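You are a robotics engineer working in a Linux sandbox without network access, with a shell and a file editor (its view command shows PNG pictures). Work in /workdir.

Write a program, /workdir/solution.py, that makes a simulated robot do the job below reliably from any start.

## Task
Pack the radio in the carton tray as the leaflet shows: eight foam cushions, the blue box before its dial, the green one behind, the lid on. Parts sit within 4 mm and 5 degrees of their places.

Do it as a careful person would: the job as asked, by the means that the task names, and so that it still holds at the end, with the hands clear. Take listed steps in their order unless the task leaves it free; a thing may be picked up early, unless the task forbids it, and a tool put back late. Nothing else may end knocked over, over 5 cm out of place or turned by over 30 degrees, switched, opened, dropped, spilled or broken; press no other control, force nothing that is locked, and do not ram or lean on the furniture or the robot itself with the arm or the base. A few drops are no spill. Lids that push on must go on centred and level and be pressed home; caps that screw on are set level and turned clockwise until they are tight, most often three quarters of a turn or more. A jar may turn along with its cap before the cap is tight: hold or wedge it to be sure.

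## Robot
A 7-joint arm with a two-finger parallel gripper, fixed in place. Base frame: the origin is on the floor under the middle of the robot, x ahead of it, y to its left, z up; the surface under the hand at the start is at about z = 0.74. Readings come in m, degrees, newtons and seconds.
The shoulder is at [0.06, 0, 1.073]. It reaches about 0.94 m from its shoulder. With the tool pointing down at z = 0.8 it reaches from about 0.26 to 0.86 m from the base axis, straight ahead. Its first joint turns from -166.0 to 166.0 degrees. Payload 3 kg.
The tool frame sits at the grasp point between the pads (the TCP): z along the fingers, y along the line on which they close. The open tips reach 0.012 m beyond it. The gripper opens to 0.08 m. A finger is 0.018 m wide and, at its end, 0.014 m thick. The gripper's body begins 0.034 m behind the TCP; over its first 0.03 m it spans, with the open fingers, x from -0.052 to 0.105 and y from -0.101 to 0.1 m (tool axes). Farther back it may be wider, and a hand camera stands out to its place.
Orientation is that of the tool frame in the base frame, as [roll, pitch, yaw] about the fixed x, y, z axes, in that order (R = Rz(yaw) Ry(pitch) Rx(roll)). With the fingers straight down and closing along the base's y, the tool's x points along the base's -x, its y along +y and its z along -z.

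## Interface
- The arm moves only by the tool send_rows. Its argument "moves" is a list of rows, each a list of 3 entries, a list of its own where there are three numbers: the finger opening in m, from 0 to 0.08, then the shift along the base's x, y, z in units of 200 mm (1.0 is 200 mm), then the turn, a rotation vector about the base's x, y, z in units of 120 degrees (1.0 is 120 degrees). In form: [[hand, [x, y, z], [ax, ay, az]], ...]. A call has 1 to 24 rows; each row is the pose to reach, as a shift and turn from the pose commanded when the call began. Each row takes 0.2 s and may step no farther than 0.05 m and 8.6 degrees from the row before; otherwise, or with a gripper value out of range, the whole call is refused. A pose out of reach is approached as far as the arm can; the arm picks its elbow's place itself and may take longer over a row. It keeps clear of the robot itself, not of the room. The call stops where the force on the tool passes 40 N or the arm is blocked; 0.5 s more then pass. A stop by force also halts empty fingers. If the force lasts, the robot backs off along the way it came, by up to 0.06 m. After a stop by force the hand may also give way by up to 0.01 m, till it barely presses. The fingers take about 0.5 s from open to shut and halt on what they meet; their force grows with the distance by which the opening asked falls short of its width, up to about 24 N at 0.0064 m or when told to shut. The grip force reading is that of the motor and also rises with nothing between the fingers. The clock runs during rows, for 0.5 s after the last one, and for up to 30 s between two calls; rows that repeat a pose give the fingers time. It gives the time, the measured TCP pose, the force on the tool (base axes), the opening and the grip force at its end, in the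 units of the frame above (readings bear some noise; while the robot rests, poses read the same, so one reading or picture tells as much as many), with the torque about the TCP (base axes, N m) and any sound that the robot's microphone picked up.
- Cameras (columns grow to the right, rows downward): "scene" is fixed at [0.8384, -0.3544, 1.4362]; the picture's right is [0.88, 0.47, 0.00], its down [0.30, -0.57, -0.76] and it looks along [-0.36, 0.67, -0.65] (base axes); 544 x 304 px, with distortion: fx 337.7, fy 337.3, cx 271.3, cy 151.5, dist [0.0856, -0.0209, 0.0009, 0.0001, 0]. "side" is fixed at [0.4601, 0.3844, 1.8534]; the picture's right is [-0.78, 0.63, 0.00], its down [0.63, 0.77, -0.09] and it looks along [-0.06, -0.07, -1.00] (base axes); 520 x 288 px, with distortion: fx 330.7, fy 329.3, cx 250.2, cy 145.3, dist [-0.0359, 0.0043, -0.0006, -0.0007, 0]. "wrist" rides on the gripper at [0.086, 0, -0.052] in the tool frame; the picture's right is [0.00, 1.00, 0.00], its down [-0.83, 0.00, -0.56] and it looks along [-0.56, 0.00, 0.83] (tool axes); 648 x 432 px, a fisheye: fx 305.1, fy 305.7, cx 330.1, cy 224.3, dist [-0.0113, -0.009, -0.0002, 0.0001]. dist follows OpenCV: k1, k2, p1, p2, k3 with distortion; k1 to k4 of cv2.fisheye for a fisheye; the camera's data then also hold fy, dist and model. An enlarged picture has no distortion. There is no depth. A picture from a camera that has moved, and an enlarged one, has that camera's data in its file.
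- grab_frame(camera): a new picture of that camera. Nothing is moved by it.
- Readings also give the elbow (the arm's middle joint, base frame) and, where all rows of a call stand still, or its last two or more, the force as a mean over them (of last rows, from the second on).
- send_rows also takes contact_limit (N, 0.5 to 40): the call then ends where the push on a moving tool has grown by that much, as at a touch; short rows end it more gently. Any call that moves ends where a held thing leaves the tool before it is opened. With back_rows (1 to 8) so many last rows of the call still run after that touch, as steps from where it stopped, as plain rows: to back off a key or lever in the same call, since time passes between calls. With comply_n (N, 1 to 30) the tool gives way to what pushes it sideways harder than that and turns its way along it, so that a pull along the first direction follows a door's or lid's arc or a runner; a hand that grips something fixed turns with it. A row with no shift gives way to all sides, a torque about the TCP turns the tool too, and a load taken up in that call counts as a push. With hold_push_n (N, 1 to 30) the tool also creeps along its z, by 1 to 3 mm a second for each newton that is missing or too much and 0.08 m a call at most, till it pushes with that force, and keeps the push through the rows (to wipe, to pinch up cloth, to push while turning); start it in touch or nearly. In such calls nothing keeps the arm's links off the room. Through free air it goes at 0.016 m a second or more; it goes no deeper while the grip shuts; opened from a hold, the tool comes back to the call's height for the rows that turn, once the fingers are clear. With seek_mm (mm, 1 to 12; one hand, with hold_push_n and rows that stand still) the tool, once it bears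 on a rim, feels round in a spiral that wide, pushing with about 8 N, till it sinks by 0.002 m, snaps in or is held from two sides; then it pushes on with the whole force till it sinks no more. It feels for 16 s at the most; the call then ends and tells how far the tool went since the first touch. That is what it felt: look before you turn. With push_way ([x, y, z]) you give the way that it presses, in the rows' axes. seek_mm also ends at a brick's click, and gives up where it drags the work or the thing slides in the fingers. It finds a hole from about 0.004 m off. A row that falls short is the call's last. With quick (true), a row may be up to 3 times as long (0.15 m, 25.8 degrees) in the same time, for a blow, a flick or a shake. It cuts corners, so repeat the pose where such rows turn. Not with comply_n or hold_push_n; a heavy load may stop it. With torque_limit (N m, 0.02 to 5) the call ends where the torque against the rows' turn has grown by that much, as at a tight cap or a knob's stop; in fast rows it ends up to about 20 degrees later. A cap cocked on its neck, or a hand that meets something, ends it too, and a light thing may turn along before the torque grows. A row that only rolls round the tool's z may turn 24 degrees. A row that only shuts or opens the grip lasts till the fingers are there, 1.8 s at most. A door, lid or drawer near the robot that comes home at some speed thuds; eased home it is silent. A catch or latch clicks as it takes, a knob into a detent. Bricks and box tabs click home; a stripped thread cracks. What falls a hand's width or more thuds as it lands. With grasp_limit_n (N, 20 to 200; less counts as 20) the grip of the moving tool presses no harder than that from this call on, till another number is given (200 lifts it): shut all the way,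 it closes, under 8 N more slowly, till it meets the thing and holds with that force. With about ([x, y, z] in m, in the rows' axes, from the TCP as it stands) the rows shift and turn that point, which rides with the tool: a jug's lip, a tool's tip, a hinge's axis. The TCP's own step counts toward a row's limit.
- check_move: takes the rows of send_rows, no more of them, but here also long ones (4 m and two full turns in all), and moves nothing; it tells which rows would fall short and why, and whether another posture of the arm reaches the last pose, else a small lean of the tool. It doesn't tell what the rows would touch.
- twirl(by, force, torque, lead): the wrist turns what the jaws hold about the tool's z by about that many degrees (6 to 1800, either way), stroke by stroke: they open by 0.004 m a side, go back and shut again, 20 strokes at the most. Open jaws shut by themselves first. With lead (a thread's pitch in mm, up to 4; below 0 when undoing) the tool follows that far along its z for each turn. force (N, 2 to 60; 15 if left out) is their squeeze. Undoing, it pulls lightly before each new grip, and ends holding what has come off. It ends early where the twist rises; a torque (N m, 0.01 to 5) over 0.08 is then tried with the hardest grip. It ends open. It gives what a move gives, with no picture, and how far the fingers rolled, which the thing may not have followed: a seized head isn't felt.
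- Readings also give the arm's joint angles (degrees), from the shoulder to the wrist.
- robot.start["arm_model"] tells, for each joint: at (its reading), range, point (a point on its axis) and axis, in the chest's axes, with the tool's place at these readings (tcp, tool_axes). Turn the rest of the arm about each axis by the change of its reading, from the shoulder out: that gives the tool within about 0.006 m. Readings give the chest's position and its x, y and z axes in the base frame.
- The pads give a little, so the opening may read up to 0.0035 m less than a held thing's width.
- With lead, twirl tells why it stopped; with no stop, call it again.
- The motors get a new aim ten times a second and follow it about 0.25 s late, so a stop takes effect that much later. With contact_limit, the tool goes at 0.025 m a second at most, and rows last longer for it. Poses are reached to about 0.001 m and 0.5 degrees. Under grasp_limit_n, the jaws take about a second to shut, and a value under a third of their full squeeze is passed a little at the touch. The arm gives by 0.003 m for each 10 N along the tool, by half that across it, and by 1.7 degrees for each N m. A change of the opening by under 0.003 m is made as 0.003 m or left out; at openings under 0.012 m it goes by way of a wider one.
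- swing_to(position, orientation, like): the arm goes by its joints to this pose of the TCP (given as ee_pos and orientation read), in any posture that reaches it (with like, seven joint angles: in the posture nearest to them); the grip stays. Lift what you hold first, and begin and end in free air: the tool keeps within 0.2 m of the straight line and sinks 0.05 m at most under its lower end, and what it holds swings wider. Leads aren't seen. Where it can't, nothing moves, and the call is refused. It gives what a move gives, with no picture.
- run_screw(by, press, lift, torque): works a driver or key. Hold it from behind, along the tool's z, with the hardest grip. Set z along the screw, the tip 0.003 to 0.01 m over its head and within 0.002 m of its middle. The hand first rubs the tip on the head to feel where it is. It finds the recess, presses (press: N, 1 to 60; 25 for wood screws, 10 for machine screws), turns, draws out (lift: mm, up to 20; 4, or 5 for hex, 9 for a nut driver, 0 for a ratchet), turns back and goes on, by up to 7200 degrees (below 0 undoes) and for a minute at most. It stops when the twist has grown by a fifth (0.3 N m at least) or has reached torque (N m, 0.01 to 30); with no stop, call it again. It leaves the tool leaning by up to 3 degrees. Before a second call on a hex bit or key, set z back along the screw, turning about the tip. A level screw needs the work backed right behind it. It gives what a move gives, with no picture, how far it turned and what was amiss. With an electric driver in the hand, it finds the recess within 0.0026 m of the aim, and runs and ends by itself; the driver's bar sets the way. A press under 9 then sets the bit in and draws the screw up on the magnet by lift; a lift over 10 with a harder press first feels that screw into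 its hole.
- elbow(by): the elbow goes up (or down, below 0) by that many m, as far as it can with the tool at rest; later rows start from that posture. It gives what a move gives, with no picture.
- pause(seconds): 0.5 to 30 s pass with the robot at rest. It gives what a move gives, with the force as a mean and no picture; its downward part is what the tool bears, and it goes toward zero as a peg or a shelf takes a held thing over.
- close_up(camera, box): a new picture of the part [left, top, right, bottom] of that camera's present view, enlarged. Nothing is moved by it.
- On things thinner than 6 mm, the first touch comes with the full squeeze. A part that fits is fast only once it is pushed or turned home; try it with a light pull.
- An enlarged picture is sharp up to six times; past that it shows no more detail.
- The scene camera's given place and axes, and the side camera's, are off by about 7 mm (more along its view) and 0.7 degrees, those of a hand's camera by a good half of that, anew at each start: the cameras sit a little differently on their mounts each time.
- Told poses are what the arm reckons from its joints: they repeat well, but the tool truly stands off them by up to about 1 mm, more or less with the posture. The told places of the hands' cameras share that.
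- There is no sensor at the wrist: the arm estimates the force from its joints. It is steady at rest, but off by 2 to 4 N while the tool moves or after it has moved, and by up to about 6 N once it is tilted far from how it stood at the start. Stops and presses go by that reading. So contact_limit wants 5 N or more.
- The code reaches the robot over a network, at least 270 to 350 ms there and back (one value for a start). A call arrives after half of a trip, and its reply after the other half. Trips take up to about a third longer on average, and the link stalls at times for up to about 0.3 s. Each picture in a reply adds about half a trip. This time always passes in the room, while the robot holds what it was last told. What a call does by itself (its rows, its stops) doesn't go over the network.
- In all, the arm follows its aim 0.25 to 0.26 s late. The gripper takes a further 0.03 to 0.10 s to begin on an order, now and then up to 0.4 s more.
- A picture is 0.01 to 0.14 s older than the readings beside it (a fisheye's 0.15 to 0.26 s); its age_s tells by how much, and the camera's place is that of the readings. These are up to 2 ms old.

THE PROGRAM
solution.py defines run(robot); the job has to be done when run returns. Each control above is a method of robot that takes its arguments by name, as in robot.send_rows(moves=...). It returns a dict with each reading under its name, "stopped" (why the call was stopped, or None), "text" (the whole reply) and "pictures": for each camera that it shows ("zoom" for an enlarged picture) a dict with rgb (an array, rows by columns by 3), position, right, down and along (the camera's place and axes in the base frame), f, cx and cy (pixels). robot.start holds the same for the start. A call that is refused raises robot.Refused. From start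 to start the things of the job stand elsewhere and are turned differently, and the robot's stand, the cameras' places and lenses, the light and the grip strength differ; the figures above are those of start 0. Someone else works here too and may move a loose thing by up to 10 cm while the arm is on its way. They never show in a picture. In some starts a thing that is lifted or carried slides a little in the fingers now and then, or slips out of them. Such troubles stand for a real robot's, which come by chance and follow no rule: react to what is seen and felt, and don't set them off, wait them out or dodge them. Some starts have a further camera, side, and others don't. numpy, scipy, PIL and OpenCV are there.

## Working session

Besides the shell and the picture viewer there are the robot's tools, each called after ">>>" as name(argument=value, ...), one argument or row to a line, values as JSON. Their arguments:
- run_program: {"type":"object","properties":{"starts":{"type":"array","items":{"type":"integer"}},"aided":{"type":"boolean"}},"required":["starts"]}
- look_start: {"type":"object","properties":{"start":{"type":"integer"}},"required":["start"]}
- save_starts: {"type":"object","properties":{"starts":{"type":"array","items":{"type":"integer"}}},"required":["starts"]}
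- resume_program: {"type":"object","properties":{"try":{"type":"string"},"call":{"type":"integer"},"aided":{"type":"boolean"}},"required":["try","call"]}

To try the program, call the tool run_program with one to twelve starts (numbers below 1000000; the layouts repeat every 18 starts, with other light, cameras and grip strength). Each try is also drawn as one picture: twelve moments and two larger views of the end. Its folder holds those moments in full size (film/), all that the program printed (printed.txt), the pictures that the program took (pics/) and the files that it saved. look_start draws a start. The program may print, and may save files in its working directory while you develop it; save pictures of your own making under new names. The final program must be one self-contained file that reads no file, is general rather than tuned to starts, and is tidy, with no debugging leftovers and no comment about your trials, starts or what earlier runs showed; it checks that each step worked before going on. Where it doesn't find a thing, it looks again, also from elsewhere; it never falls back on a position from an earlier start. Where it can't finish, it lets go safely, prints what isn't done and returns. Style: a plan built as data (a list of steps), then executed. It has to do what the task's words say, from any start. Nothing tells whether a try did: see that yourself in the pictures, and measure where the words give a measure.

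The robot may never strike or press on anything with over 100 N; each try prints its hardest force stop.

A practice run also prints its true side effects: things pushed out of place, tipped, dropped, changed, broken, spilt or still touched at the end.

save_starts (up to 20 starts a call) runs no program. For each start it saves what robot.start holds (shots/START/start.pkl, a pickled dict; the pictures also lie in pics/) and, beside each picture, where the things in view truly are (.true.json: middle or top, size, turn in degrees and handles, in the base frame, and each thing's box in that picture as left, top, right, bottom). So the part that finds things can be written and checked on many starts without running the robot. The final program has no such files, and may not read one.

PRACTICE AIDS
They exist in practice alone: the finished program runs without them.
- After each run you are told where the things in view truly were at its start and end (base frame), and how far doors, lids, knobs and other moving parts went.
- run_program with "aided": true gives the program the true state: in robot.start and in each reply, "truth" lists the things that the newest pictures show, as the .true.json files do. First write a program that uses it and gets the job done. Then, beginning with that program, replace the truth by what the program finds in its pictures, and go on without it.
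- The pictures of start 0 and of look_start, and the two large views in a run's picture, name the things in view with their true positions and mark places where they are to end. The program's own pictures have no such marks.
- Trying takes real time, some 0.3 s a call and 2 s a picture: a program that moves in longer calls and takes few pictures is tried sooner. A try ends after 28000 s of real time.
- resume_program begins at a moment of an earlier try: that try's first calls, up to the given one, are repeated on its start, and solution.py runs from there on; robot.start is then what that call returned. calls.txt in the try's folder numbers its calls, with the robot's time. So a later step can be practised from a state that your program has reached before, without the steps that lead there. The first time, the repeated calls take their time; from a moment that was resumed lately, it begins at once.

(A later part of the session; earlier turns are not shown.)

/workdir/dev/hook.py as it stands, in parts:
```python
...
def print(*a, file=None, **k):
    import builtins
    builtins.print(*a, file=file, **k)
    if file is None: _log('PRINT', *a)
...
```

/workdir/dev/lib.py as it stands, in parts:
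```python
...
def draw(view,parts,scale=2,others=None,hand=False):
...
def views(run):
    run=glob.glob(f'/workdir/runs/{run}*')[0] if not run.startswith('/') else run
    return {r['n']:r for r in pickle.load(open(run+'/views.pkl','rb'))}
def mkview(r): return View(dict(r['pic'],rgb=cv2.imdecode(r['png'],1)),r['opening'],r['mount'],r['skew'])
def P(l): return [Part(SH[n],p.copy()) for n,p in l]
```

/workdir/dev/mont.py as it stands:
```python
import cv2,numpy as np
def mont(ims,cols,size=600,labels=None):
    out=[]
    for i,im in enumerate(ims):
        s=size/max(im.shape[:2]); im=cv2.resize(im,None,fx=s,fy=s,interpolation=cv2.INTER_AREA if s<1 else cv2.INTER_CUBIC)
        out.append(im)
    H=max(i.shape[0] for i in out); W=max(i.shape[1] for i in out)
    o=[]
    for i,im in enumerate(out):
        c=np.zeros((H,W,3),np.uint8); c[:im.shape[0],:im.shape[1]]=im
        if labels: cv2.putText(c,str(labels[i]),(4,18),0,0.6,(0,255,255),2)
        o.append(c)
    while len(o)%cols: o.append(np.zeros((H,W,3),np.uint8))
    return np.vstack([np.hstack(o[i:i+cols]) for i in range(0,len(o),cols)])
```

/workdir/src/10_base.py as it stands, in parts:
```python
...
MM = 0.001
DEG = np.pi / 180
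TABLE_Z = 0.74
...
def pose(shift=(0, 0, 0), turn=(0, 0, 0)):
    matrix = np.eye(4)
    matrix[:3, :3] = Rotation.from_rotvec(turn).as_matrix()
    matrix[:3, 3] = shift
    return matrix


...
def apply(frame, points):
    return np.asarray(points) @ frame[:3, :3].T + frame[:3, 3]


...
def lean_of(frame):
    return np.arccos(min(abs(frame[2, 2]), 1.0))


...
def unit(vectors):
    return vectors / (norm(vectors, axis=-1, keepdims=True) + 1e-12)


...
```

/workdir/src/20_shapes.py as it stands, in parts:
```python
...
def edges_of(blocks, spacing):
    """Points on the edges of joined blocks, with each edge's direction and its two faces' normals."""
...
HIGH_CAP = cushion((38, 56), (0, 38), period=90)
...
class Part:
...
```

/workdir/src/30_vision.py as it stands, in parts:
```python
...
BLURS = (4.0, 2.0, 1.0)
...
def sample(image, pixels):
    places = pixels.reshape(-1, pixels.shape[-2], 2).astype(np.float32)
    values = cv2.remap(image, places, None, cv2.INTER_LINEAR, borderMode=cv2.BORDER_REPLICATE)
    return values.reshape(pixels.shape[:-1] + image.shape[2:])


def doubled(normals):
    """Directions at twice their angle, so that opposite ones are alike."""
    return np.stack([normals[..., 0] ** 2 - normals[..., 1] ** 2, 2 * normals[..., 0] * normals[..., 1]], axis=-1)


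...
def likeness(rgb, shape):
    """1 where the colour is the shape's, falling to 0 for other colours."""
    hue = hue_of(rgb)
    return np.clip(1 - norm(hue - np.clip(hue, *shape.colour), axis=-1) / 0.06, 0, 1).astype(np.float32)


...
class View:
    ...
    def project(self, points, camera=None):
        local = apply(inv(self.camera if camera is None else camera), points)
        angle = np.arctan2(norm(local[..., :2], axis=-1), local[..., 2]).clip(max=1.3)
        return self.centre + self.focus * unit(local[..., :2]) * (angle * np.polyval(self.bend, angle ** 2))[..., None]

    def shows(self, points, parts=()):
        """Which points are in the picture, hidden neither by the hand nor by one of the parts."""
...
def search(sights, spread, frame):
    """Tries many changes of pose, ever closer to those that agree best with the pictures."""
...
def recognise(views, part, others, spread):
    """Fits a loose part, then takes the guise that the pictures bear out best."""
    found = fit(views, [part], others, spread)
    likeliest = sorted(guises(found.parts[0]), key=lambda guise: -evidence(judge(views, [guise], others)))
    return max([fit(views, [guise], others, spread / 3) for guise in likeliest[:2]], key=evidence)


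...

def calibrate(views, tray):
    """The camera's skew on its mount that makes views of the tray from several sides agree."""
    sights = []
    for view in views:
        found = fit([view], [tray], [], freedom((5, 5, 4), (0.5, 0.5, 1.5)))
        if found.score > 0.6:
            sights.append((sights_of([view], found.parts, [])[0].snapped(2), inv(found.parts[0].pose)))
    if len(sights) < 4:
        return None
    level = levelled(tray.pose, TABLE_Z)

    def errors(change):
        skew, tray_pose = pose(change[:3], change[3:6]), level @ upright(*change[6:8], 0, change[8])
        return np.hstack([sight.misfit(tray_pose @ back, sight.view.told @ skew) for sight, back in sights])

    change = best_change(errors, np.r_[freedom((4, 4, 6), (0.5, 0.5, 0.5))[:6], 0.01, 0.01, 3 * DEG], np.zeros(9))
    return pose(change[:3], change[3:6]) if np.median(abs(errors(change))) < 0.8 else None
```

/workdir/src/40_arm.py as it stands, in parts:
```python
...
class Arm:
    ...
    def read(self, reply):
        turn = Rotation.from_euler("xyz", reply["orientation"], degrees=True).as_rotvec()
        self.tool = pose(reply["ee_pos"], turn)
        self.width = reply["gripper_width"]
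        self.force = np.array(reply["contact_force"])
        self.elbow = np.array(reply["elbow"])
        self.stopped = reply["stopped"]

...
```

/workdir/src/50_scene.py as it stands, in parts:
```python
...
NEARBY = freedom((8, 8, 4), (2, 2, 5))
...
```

View /workdir/v/a.png

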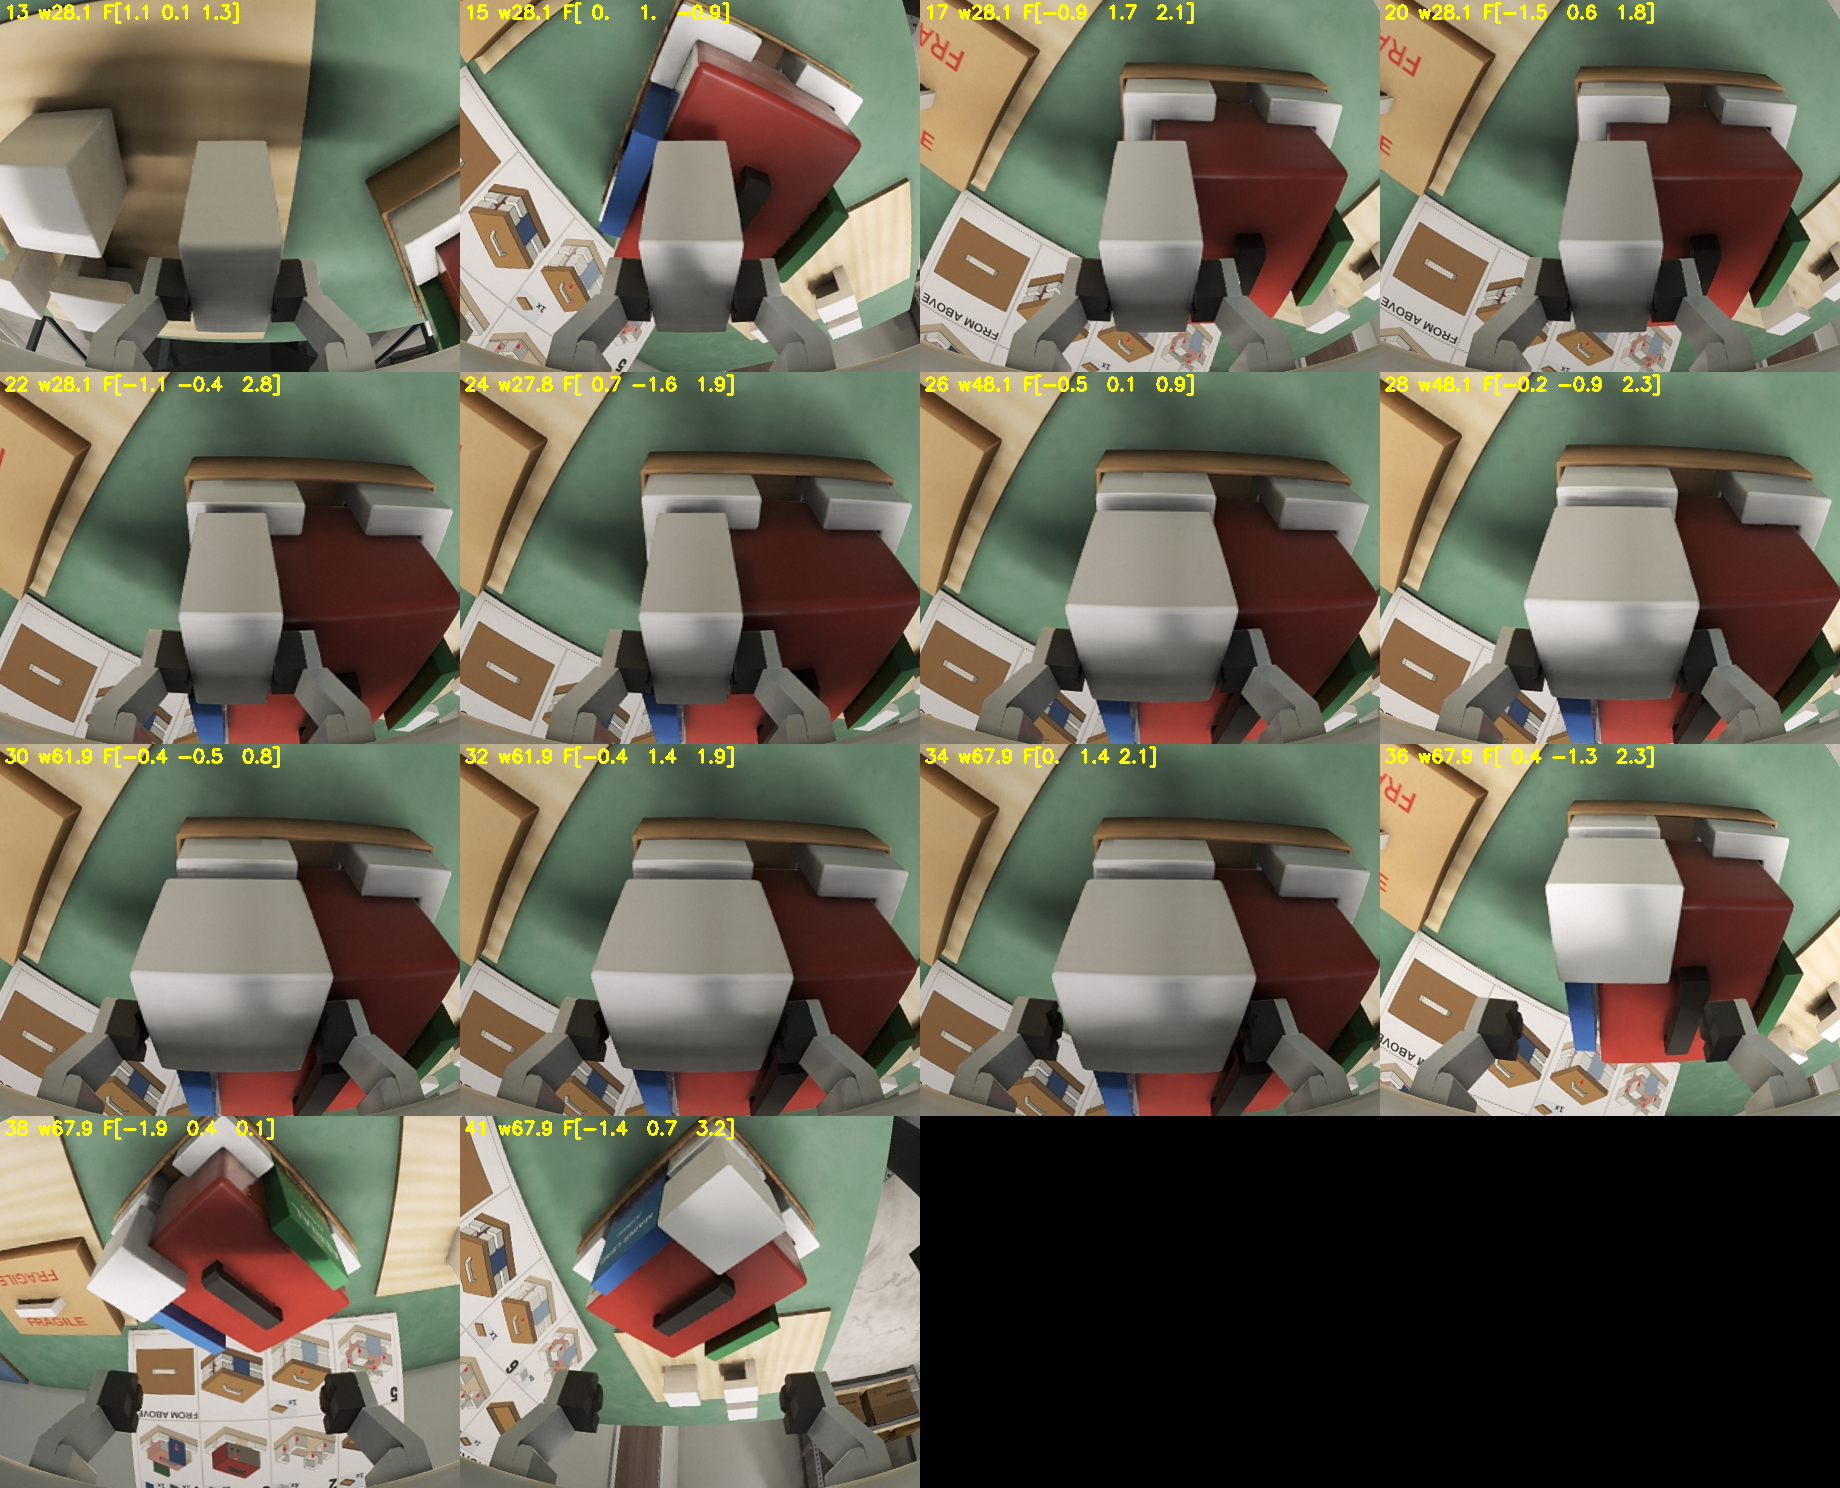

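```bash
cd /workdir && cat > solution.py <<'E'
def run(robot):
    print({k: robot.start.get(k) for k in ('ee_pos', 'gripper_width', 'contact_force', 'stopped')})
    robot.grab_frame(camera='wrist')
E
```

```text
(no output)
```

>>> resume_program(
  try="024_start0",
  call=233,
)

```text
start 0: the program ran to its end; ended at 556 s after 1 calls; force stops 0; side effects: cushion is still touched; cushion does not stay where it was left; picture: runs/026_start0/film.png
truly, at the start (base frame, m): shallow carton tray middle [0.51, 0.381, 0.757], turned 83.0 degrees; foam cushion cap middle [0.125, 0.545, 0.777], turned -43.0 degrees; foam cushion cap middle [0.192, 0.483, 0.777], turned 47.0 degrees; foam cushion cap middle [0.26, 0.421, 0.777], turned 137.0 degrees; foam cushion cap middle [0.328, 0.494, 0.777], turned -133.0 degrees; foam cushion cap middle [0.26, 0.556, 0.777], turned 179.0 degrees; foam cushion cap middle [0.193, 0.619, 0.777], turned -87.0 degrees; foam cushion cap middle [0.328, 0.63, 0.777], turned 5.0 degrees; foam cushion cap middle [0.396, 0.567, 0.777], turned 91.0 degrees; red table radio middle [0.565, 0.143, 0.802], turned 37.0 degrees; blue lead box middle [0.682, 0.042, 0.811], turned 44.0 degrees; green aerial box middle [0.712, 0.01, 0.811], turned 44.0 degrees; carton lid with a handle middle [0.757, 0.224, 0.773], turned -46.0 degrees; board for foam cushions middle [0.274, 0.571, 0.744], turned -43.0 degrees; leaflet for the packed radio middle [0.694, 0.586, 0.873], turned -46.0 degrees
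truly, at the end (base frame, m): shallow carton tray middle [0.498, 0.382, 0.757], turned 79.0 degrees; foam cushion cap middle [0.44, 0.321, 0.772], turned -11.0 degrees; foam cushion cap middle [0.467, 0.459, 0.772], turned -101.0 degrees; foam cushion cap middle [0.556, 0.442, 0.772], turned 169.0 degrees; foam cushion cap middle [0.53, 0.304, 0.771], turned 79.0 degrees; foam cushion cap middle [0.26, 0.556, 0.777], turned 171.0 degrees; foam cushion cap middle [0.193, 0.619, 0.777], turned -166.0 degrees; foam cushion cap middle [0.328, 0.63, 0.777], turned 148.0 degrees; foam cushion cap middle [0.546, 0.299, 0.837], turned 170.0 degrees; red table radio middle [0.498, 0.381, 0.815], turned 79.0 degrees; blue lead box middle [0.56, 0.369, 0.804], turned 79.0 degrees; green aerial box middle [0.436, 0.393, 0.804], turned 79.0 degrees; carton lid with a handle middle [0.757, 0.224, 0.773], turned -46.0 degrees; board for the radio middle [0.71, 0.165, 0.755], turned -46.0 degrees; leaflet for the packed radio middle [0.694, 0.586, 0.873], turned -46.0 degrees; board for foam cushions middle [0.274, 0.571, 0.744], turned -43.0 degrees
{'ee_pos': [0.542, 0.3052, 0.87], 'gripper_width': 0.0478, 'contact_force': [0.3, 0.8, 2.6], 'stopped': None}
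```

>>> resume_program(
  try="024_start0",
  call=235,
)

```text
start 0: the program ran to its end; ended at 561 s after 1 calls; force stops 0; side effects: cushion is still touched; picture: runs/027_start0/film.png
truly, at the start (base frame, m): shallow carton tray middle [0.51, 0.381, 0.757], turned 83.0 degrees; foam cushion cap middle [0.125, 0.545, 0.777], turned -43.0 degrees; foam cushion cap middle [0.192, 0.483, 0.777], turned 47.0 degrees; foam cushion cap middle [0.26, 0.421, 0.777], turned 137.0 degrees; foam cushion cap middle [0.328, 0.494, 0.777], turned -133.0 degrees; foam cushion cap middle [0.26, 0.556, 0.777], turned 179.0 degrees; foam cushion cap middle [0.193, 0.619, 0.777], turned -87.0 degrees; foam cushion cap middle [0.328, 0.63, 0.777], turned 5.0 degrees; foam cushion cap middle [0.396, 0.567, 0.777], turned 91.0 degrees; red table radio middle [0.565, 0.143, 0.802], turned 37.0 degrees; blue lead box middle [0.682, 0.042, 0.811], turned 44.0 degrees; green aerial box middle [0.712, 0.01, 0.811], turned 44.0 degrees; carton lid with a handle middle [0.757, 0.224, 0.773], turned -46.0 degrees; board for foam cushions middle [0.274, 0.571, 0.744], turned -43.0 degrees; leaflet for the packed radio middle [0.694, 0.586, 0.873], turned -46.0 degrees
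truly, at the end (base frame, m): shallow carton tray middle [0.498, 0.382, 0.757], turned 79.0 degrees; foam cushion cap middle [0.44, 0.321, 0.772], turned -11.0 degrees; foam cushion cap middle [0.467, 0.459, 0.772], turned -101.0 degrees; foam cushion cap middle [0.556, 0.442, 0.772], turned 169.0 degrees; foam cushion cap middle [0.529, 0.304, 0.772], turned 79.0 degrees; foam cushion cap middle [0.26, 0.556, 0.777], turned 171.0 degrees; foam cushion cap middle [0.193, 0.619, 0.777], turned -166.0 degrees; foam cushion cap middle [0.328, 0.63, 0.777], turned 148.0 degrees; foam cushion cap middle [0.551, 0.3, 0.839], turned 173.0 degrees; red table radio middle [0.498, 0.382, 0.815], turned 79.0 degrees; blue lead box middle [0.56, 0.369, 0.804], turned 79.0 degrees; green aerial box middle [0.436, 0.393, 0.804], turned 79.0 degrees; carton lid with a handle middle [0.757, 0.224, 0.773], turned -46.0 degrees; board for the radio middle [0.71, 0.165, 0.755], turned -46.0 degrees; leaflet for the packed radio middle [0.694, 0.586, 0.873], turned -46.0 degrees; board for foam cushions middle [0.274, 0.571, 0.744], turned -43.0 degrees
{'ee_pos': [0.5413, 0.3076, 0.8696], 'gripper_width': 0.0621, 'contact_force': [0.0, 0.8, 0.9], 'stopped': None}
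```

```bash
cd /workdir && python - <<'E'
import sys,glob,cv2
sys.path.insert(0,'dev')
from mont import mont
ims=[]
for r in ('026','027'):
    f=sorted(glob.glob(f'runs/{r}_start0/pics/*wrist.png')); print(f[-3:]); ims.append(cv2.imread(f[-1]))
cv2.imwrite('v/a.png',mont(ims,2,648,['233','235']))
E
```

```text
['runs/026_start0/pics/275_wrist.png']
['runs/027_start0/pics/278_wrist.png']
```

View /workdir/v/a.png

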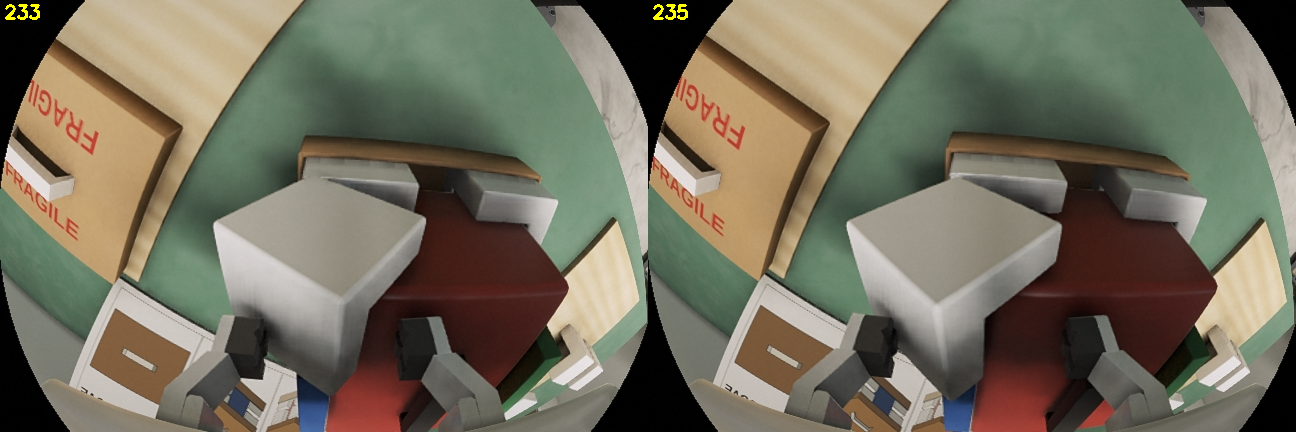

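```bash
cd /workdir && python - <<'E'
import glob,re
for f in sorted(glob.glob('runs/02[0-4]*/log.txt'))+sorted(glob.glob('runs/01[5-9]*/log.txt')):
    L=open(f).read().split('\n'); step=''; lastpick=None
    for i,l in enumerate(L):
        if 'STEP' in l: step=' '.join(l.split()[4:])
        if 'fingers 0' in l: t0=int(l.split()[1][:-2]); c0=int(l.split()[0][1:])
        if 'left the tool' in l:
            m=re.search(r'row (\d+).*?\[([^\]]*)\]',l[12:])
            print(f[5:16],step[:14].ljust(14),'dt',int(l.split()[1][:-2])-t0,'dcall',int(l.split()[0][1:])-c0,'row',m.group(1),m.group(2))
E
```

```text
022_start13 low cushion 1  dt 5 dcall 2 row 12 442.8 433.3 841.1
022_start13 green box      dt 5 dcall 2 row 9 703.1 133.5 987.4
022_start16 blue box       dt 17 dcall 8 row 1 665.9 452.  876.1
022_start17 high cushion 1 dt 25 dcall 10 row 5 445.9 452.6 868.9
024_start0/ radio          dt 2 dcall 1 row 4 565.5 142.6 889.6
024_start13 low cushion 4  dt 4 dcall 2 row 7 257.6 559.2 867.6
024_start13 blue box       dt 2 dcall 1 row 4 695.7   8.8 909.2
024_start13 blue box       dt 4 dcall 2 row 3 693.8   8.3 986.8
024_start13 green box      dt 4 dcall 2 row 3 725.7 -22.8 965.2
024_start16 green box      dt 4 dcall 2 row 4 858.1  11.2 974.6
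024_start16 high cushion 1 dt 10 dcall 6 row 1 707.1 136.9 829.9
024_start7/ radio          dt 2 dcall 1 row 4 764.8  99.7 889.5
024_start7/ blue box       dt 5 dcall 2 row 9 777.4 164.2 975.2
018_start0/ low cushion 4  dt 4 dcall 2 row 6 233.3 480.5 841.2
018_start7/ green box      dt 5 dcall 2 row 14  674.8  293.2 1008.4
018_start7/ green box      dt 16 dcall 8 row 2 580.7 452.  875.1
```

```bash
cd /workdir && for s in 12 13 16 7 9; do echo == $s; tac runs/024_start$s/log.txt | sed '/fingers 0/q' | tac | grep -vE "JOINTS|err|discover" | sed -E 's/^\[[0-9]+ [0-9]+s\] +//' | cut -c1-135 | sed -n '3,22p'; done
```

```text
== 12
STOP row 3: touch [506.3 333.7 889.9] F [-1.8, -0.2, -0.6] w 0.016
lower True [-0.1 -0.4  3.5][-0.1  0.1 -0.3] [-1.8 -0.2 -0.6]
v98+99 see_group trayx13 0.70/840 moved [-0.8 -0.1  0.4][-0.  -0.2 -0.1] vs [0.6 1.  0.2] yaw -0.2 tilt 0.2/0
v98+99 see_group radiox5 0.86/37 moved [-0.7 -1.1  0.1][ 0. -0. -0.] vs [ 2.3  0.7 -0. ] yaw -0.4 tilt 0.0/0
v98+99 is_seated bluex1 0.00/0 moved [-0. -0.  0.][ 0.  0. -0.] vs [ 1.2 -0.4 -0.3] yaw -0.9 tilt 0.0/0
v98+99 is_seated greenx1 0.72/44 moved [-1.1  0.1  0. ][-0.  -0.  -0.4] vs [-0.2  1.1 -0.3] yaw -0.7 tilt 0.0/0
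SEATED False green (0, 64.5, -18, 180)
v100+101 is_seated greenx1 0.92/28 moved [-0.2 -0.3 -0. ][-0.  0.  0.] vs [ 0.1  0.1 -0.3] yaw -0.3 tilt 0.0/0
v98+99 is_seated highx1 0.00/0 moved [ 0.  0. -0.][0. 0. 0.] vs [ 1.5  0.2 -0.3] yaw 40.6 tilt 0.0/90
v98+99 is_seated highx1 0.00/0 moved [ 0.  0. -0.][0. 0. 0.] vs [ 3.4  0.  -0.3] yaw -42.4 tilt 0.0/90
v98+99 is_seated highx1 0.83/42 moved [-5.4  0.   0. ][-0.  -0.   0.4] vs [-1.6  5.1 -0.3] yaw -38.9 tilt 0.0/90
SEATED False high (70.1, 45.1, 52, 180)
v102+103 is_seated highx1 0.76/30 moved [-1.5 -1.7  0.1][ 0.   0.  -0.1] vs [-0.3  1.1 -0.2] yaw -39.5 tilt 0.0/90
v98+99 is_seated highx1 0.00/0 moved [0.9 1.7 0.1][-0.   0.1  0.3] vs [ 0.7  2.2 -0.2] yaw 40.0 tilt 0.1/90
v98+99 is_seated lidx1 0.69/384 moved [-0.2  0.   0.4][-0.1 -0.1 -0.1] vs [ 0.   0.3 -0.4] yaw -0.4 tilt 0.2/0
END real 998 cpu 134
== 13
STOP row 3: touch [552.1 364.7 889.5] F [-0.9, 0.4, 2.6] w 0.0161
lower True [-0.7 -0.   3.7][ 0.1 -0.1 -0.1] [-0.9  0.4  2.6]
v162+163 see_group trayx13 0.69/893 moved [-0.4 -0.2  0.4][-0. -0. -0.] vs [ 0.5 -0.6  0.2] yaw 0.3 tilt 0.0/0
v162+163 see_group radiox5 0.68/86 moved [ 1.7 -0.2  0.9][ 0.  -0.   0.7] vs [-0.9 -1.5  0.8] yaw 0.9 tilt 0.0/0
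v162+163 is_seated bluex1 0.55/16 moved [ 1.4  0.2 -0. ][ 0.  -0.   1.5] vs [ 0.2 -1.9 -0.3] yaw 1.5 tilt 0.0/0
v162+163 is_seated greenx1 0.69/14 moved [-0.6 -0.   0. ][-0.  -0.  -0.6] vs [-0.5 -1.8 -0.3] yaw -0.9 tilt 0.0/0
v162+163 is_seated highx1 0.94/17 moved [-0.4  2.4  0. ][-0.   0.  -1.1] vs [ 0.4 -4.  -0.3] yaw 40.9 tilt 0.0/90
v162+163 is_seated highx1 0.43/70 moved [-8.5  6.2  0.1][0.  0.1 0.6] vs [-4.2  6.8 -0.2] yaw -42.4 tilt 0.1/90
SEATED False high (70.1, -45.1, 52, 90)
v164+165 is_seated highx1 0.72/61 moved [-1.   2.6  0.3][ 0.  -0.  -1.3] vs [ 0.2 -0.2  0. ] yaw -44.3 tilt 0.0/90
v162+163 is_seated highx1 0.76/126 moved [-4.1  3.1 -0.1][-0.  -0.1 -0.7] vs [-4.7 -3.7 -0.4] yaw -38.7 tilt 0.1/90
SEATED False high (70.1, 45.1, 52, 180)
v166+167 is_seated highx1 0.33/66 moved [-4.4  2.  -0.2][-0.  -0.  -0.3] vs [-3.9 -4.5 -0.5] yaw -38.4 tilt 0.0/90
SEATED False high (70.1, 45.1, 52, 180)
v162+163 is_seated highx1 0.00/0 moved [ 0.9 -6.4  0.1][ 0.  -0.  -0.1] vs [ 1.3  4.9 -0.2] yaw -43.1 tilt 0.0/90
v162+163 is_seated lidx1 0.69/405 moved [ 0.  -0.1  0.4][-0.1 -0.  -0.1] vs [ 0.2 -0.1 -0.4] yaw 0.1 tilt 0.1/0
STEP 24 high cushion 3
v168+169 inspect lidx1 0.71/402 moved [ 0.2 -0.1 -0.5][-0.   0.1 -0. ] vs [-0.  -0.3 -1.3] yaw 0.1 tilt 0.1/0
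v168+169 inspect lidx1 0.71/402 moved [ 0.  0. -0.][-0.  0. -0.] vs [-0.  -0.3 -1.3] yaw 0.1 tilt 0.0/0
PRINT Stopped because the lid can't be taken off the pack. Not done: high cushion 3, lid
== 16
STOP row 3: touch [634.  399.2 889.4] F [-0.8, -0.1, 0.5] w 0.0159
lower True [ 0.6 -0.3  3.8][0.1 0.  0.1] [-0.8 -0.1  0.5]
v112+113 see_group trayx13 0.70/892 moved [ 0.7 -0.3  0.1][0.  0.1 0.1] vs [-0.2 -0.2 -0.1] yaw -0.6 tilt 0.1/0
v112+113 see_group radiox5 0.88/59 moved [ 0.2 -1.2  0.1][ 0.  -0.   0.2] vs [0.2 0.9 0. ] yaw -0.4 tilt 0.0/0
v112+113 is_seated bluex1 0.00/0 moved [-0.  0.  0.][ 0.  0. -0.] vs [-0.1 -0.4 -0.3] yaw -0.1 tilt 0.0/0
v112+113 is_seated greenx1 0.74/49 moved [ 0.7 -0.2 -0. ][ 0.   0.  -0.4] vs [-0.6 -0.6 -0.3] yaw -0.1 tilt 0.0/0
v112+113 is_seated highx1 0.00/0 moved [0. 0. 0.][ 0.  0. -0.] vs [-0.9  1.5 -0.3] yaw 38.6 tilt 0.0/90
v112+113 is_seated highx1 0.00/0 moved [0. 0. 0.][ 0.  0. -0.] vs [ 0.2  0.8 -0.3] yaw -38.4 tilt 0.0/90
v112+113 is_seated highx1 0.80/68 moved [-4.9  0.1  0. ][-0.  -0.   0.2] vs [-2.3  3.7 -0.3] yaw -36.2 tilt 0.0/90
SEATED False high (70.1, 45.1, 52, 180)
v114+115 is_seated highx1 0.73/30 moved [-0.  -1.6  0. ][ 0.   0.  -0.2] vs [ 0.2 -0.8 -0.3] yaw -36.6 tilt 0.0/90
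v112+113 is_seated highx1 0.00/0 moved [ 0.8 -1.5 -0. ][ 0.1  0.1 -0.4] vs [ 1.9  0.5 -0.3] yaw 34.2 tilt 0.1/90
v112+113 is_seated lidx1 0.70/401 moved [ 0.2 -0.   0.1][-0.1 -0.   0.1] vs [ 0.3 -0.9 -0.7] yaw -0.5 tilt 0.1/0
END real 1108 cpu 154
== 7
STOP row 3: touch [610.6 394.3 890.5] F [0.0, 0.3, 0.7] w 0.0152
lower True [0.5 0.1 3.5][-0.2  0.2 -0.3] [0.  0.3 0.7]
v106+107 see_group trayx13 0.72/941 moved [0.1 0.  0.2][ 0.1  0.1 -0.2] vs [-1.1 -0.6  0. ] yaw -0.7 tilt 0.2/0
v106+107 see_group radiox5 0.80/115 moved [-2.7  0.4  0.3][-0.   0.1 -0.1] vs [-3.7 -1.7  0.2] yaw -0.4 tilt 0.1/0
v106+107 is_seated bluex1 0.62/16 moved [-1.5 -2.2  0. ][-0.  -0.  -2.7] vs [-1.3 -2.9 -0.3] yaw -2.8 tilt 0.0/0
v106+107 is_seated greenx1 0.75/23 moved [ 0.1  0.1 -0. ][-0.  0.  0.] vs [-0.7  0.2 -0.3] yaw -0.1 tilt 0.0/0
v106+107 is_seated highx1 0.00/0 moved [1.4 1.6 0.1][-0.1 -0.  -1. ] vs [-2.9  1.6 -0.2] yaw 42.6 tilt 0.1/90
v106+107 is_seated highx1 0.00/0 moved [1.  0.2 0. ][-0.   0.   0.8] vs [-4.1 -0.4 -0.3] yaw -41.5 tilt 0.0/90
v106+107 is_seated highx1 0.00/0 moved [-7.3  2.   0.2][ 0.1 -0.  -0.3] vs [ 3.3  0.1 -0.1] yaw -40.7 tilt 0.1/90
v106+107 is_seated highx1 0.89/30 moved [ 2. -0.  0.][ 0.   0.  -0.2] vs [-2.9 -2.9 -0.3] yaw 38.5 tilt 0.0/90
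v106+107 is_seated lidx1 0.71/407 moved [ 0.2 -0.2  0.2][-0.   0.  -0.2] vs [-0.9  0.2 -0.6] yaw 0.6 tilt 0.1/0
END real 1049 cpu 147
== 9
STOP row 3: touch [614.4 341.3 890.2] F [-0.6, 0.4, 0.1] w 0.0161
lower True [0.3 0.5 3.5][ 0.1 -0.2  0.2] [-0.6  0.4  0.1]
v100+101 see_group trayx13 0.69/1019 moved [-0.2  0.8  0.3][-0.4  0.1  0.1] vs [-1.4  0.8  0.1] yaw 0.3 tilt 0.5/0
v100+101 see_group radiox5 0.62/92 moved [-0.2 -0.7  0.1][ 0.  0. -0.] vs [-2.6 -0.3  0. ] yaw 0.3 tilt 0.0/0
v100+101 is_seated bluex1 0.61/15 moved [-1.2 -0.4  0. ][ 0.  -0.  -1.4] vs [-2.8  0.6 -0.3] yaw -0.8 tilt 0.0/0
v100+101 is_seated greenx1 0.71/22 moved [ 0.2 -0.4 -0. ][-0.   0.   0.4] vs [-3.6  0.  -0.3] yaw 1.1 tilt 0.0/0
v100+101 is_seated highx1 0.00/0 moved [0.6 4.4 0.2][ 0.1  0.1 -2.8] vs [-3.7  2.9 -0.1] yaw -44.5 tilt 0.1/90
v100+101 is_seated highx1 0.00/0 moved [ 3.7 -4.4  0. ][ 0.   0.  -0.2] vs [-3.2  6.5 -0.3] yaw 37.1 tilt 0.0/90
v100+101 is_seated highx1 0.90/20 moved [-2.  0.  0.][-0.  -0.   0.1] vs [-2.2  1.4 -0.3] yaw 43.4 tilt 0.0/90
v100+101 is_seated highx1 0.78/51 moved [ 0.  -2.3  0. ][0.  0.  0.5] vs [-3.4 -3.  -0.3] yaw -36.2 tilt 0.0/90
v100+101 is_seated lidx1 0.69/409 moved [0.3 0.7 0.2][-0.  -0.1 -0. ] vs [-2.4 -0.  -0.6] yaw 0.3 tilt 0.1/0
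END real 1022 cpu 141
```

```bash
cd /workdir && python - <<'E'
import sys,glob,cv2
sys.path.insert(0,'dev')
from mont import mont
ims=[cv2.resize(cv2.imread(f'shots/{s}/pics/000_wrist.png'),None,fx=0.4,fy=0.4,interpolation=cv2.INTER_AREA) for s in range(36)]
cv2.imwrite('v/a.png',mont(ims,6,259,[str(s) for s in range(36)]))
E
grep -h "see_group" runs/024*/log.txt | grep -v "+" | awk '{print $5,$6}' | sort | awk '{split($2,a,"/"); if(!($1 in m)||a[1]<m[$1])m[$1]=a[1]; if(!($1 in c)||a[2]<c[$1])c[$1]=a[2]} END{for(k in m)print k,m[k],c[k]}' | sort
```

```text
trayx1 0.87 121
trayx10 0.75 199
trayx11 0.70 394
trayx2 0.76 122
trayx3 0.68 286
trayx4 0.67 323
trayx5 0.73 146
trayx6 0.78 236
trayx7 0.75 195
trayx8 0.78 140
trayx9 0.81 139
```

View /workdir/v/a.png

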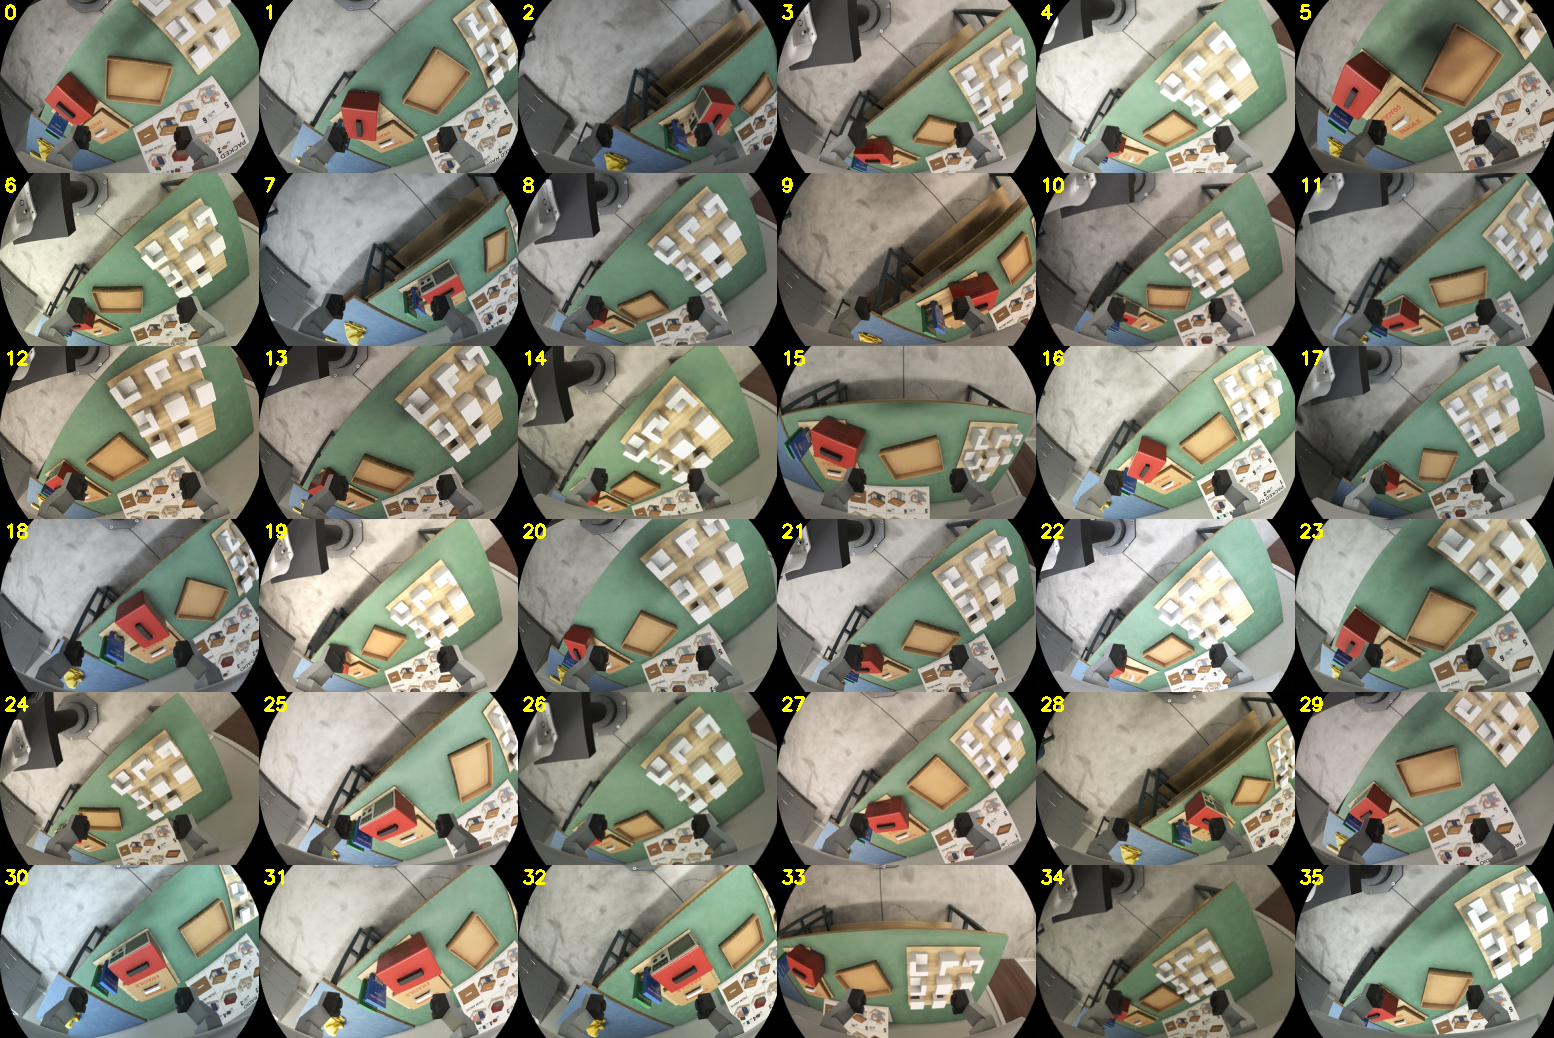

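```bash
cd /workdir && cp -r src src_v2 && python - <<'E'
s=open('src/30_vision.py').read()
new='''def spot_fallen(views, shape, middles, count):
    """Likely poses of a part that may lie tilted, with its middle near one of these: random tries that climb."""
    points, along, first, second, _ = edges_of(np.array([[-shape.size / 2, shape.size / 2]]), 1)

    def scores(tries, blur):
        turns = Rotation.from_rotvec(tries[:, 3:]).as_matrix().transpose(0, 2, 1)
        places = tries[:, None, :3] + points @ turns
        total = 0
        for view in views:
            rays = view.camera[:3, 3] - places
            seen = np.maximum(((first @ turns) * rays).sum(axis=-1), ((second @ turns) * rays).sum(axis=-1)) > 0
            pixels = view.project(places)
            ways = unit(view.project(places + MM * along @ turns) - pixels)
            total -= (sample(view.grain[blur], pixels) * doubled(ways) * seen[..., None]).sum(axis=(1, 2))
        return total

    random = np.random.default_rng(0)
    turns = Rotation.random(200000, random_state=random)
    turns = turns[turns.apply((0, 0, 1))[:, 2] > np.cos(55 * DEG)].as_rotvec()
    tries = np.hstack([random.choice(middles, len(turns)), turns])
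    best = tries[np.argsort(-np.hstack([scores(some, BLURS[0]) for some in np.array_split(tries, 10)]))[:250]]
    for blur in np.repeat(BLURS, (4, 2, 1)):
        jitter = blur * MM * np.repeat([1, 2.5 / norm(shape.size)], 3) * random.normal(size=(20, len(best), 6))
        tries = best + jitter * np.linspace(0, 1.5, 20)[:, None, None]
        results = scores(tries.reshape(-1, 6), blur).reshape(20, -1)
        best = tries[results.argmax(axis=0), np.arange(len(best))]
    best = best[np.argsort(-results.max(axis=0))]
    poses = []
    while len(poses) < count and len(best):
        poses.append(pose(best[0, :3], best[0, 3:]) @ pose((0, 0, -shape.size[2] / 2)))
        best = best[norm(best[:, :3] - best[0, :3], axis=1) > 15 * MM]
    return poses


def calibrate('''
s=s.replace('def calibrate(',new,1)
open('src/30_vision.py','w').write(s)
E
cat > dev/t11.py <<'E'
from lib import *
def middles_for(views, shape, place, reach, others):
    random = np.random.default_rng(0)
    n=100000
    M = np.column_stack([place[:2] + random.uniform(-reach, reach, (n, 2)), TABLE_Z + shape.size.min() / 2 + random.exponential(0.03, n)])
    votes = np.zeros(n)
    for v in views:
        colour = cv2.GaussianBlur(likeness(v.rgb, shape), None, 6)
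        votes += v.shows(M, others) * np.where(sample(colour, v.project(M).reshape(100,-1,2)).ravel() > 0.7, 1, -3)
    return M[votes >= min(2, votes.max())]
def test(V, shape, place, others, truth):
    t=time.time(); M=middles_for(V, shape, place, 0.22, others); t1=time.time()
    Ps=spot_fallen(V, shape, M, 4); t2=time.time()
    print(len(M), f'{t1-t:.1f} {t2-t1:.1f}s'); F=[]
    for p in Ps:
        f=recognise(V, Part(shape,p), others, NEARBY); q=f.parts[0]; F.append(f)
        print('  ',NAME[q.shape], q.middle*1000, f'lean {lean_of(q.pose)/DEG:.0f} {f.score:.2f}/{f.count}', 'err', min(norm(q.middle-x) for x in truth)*1000 if truth else '')
    return max(F,key=evidence)
if __name__=='__main__':
    R=views('024_start0'); ns=[78,79,80]; V=[mkview(R[n]) for n in ns]; oth=P(R[78]['standing'])
    tr=[np.array(x['centre']) for n in ns for x in R[n]['truth'] if 'foam c' in x['name']]
    f=test(V,HIGH_CAP,np.array([0.53,0.304]),oth,tr)
    cv2.imwrite('v/a.png',mont([draw(v,f.parts,1,f.parts+oth) for v in V],3,648,list(map(str,ns))))
E
python dev/t11.py
```

```text
12608 1.6 3.4s
   high [691.12 377.52 764.99] lean 55 0.70/395 err 0.5309829183219646
   high [691.13 377.53 764.98] lean 55 0.70/395 err 0.5420107468694261
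   high [706.2  363.95 752.97] lean 42 0.40/345 err 23.368240233367978
   high [677.16 352.87 791.17] lean 58 0.29/399 err 38.19395654597925
```

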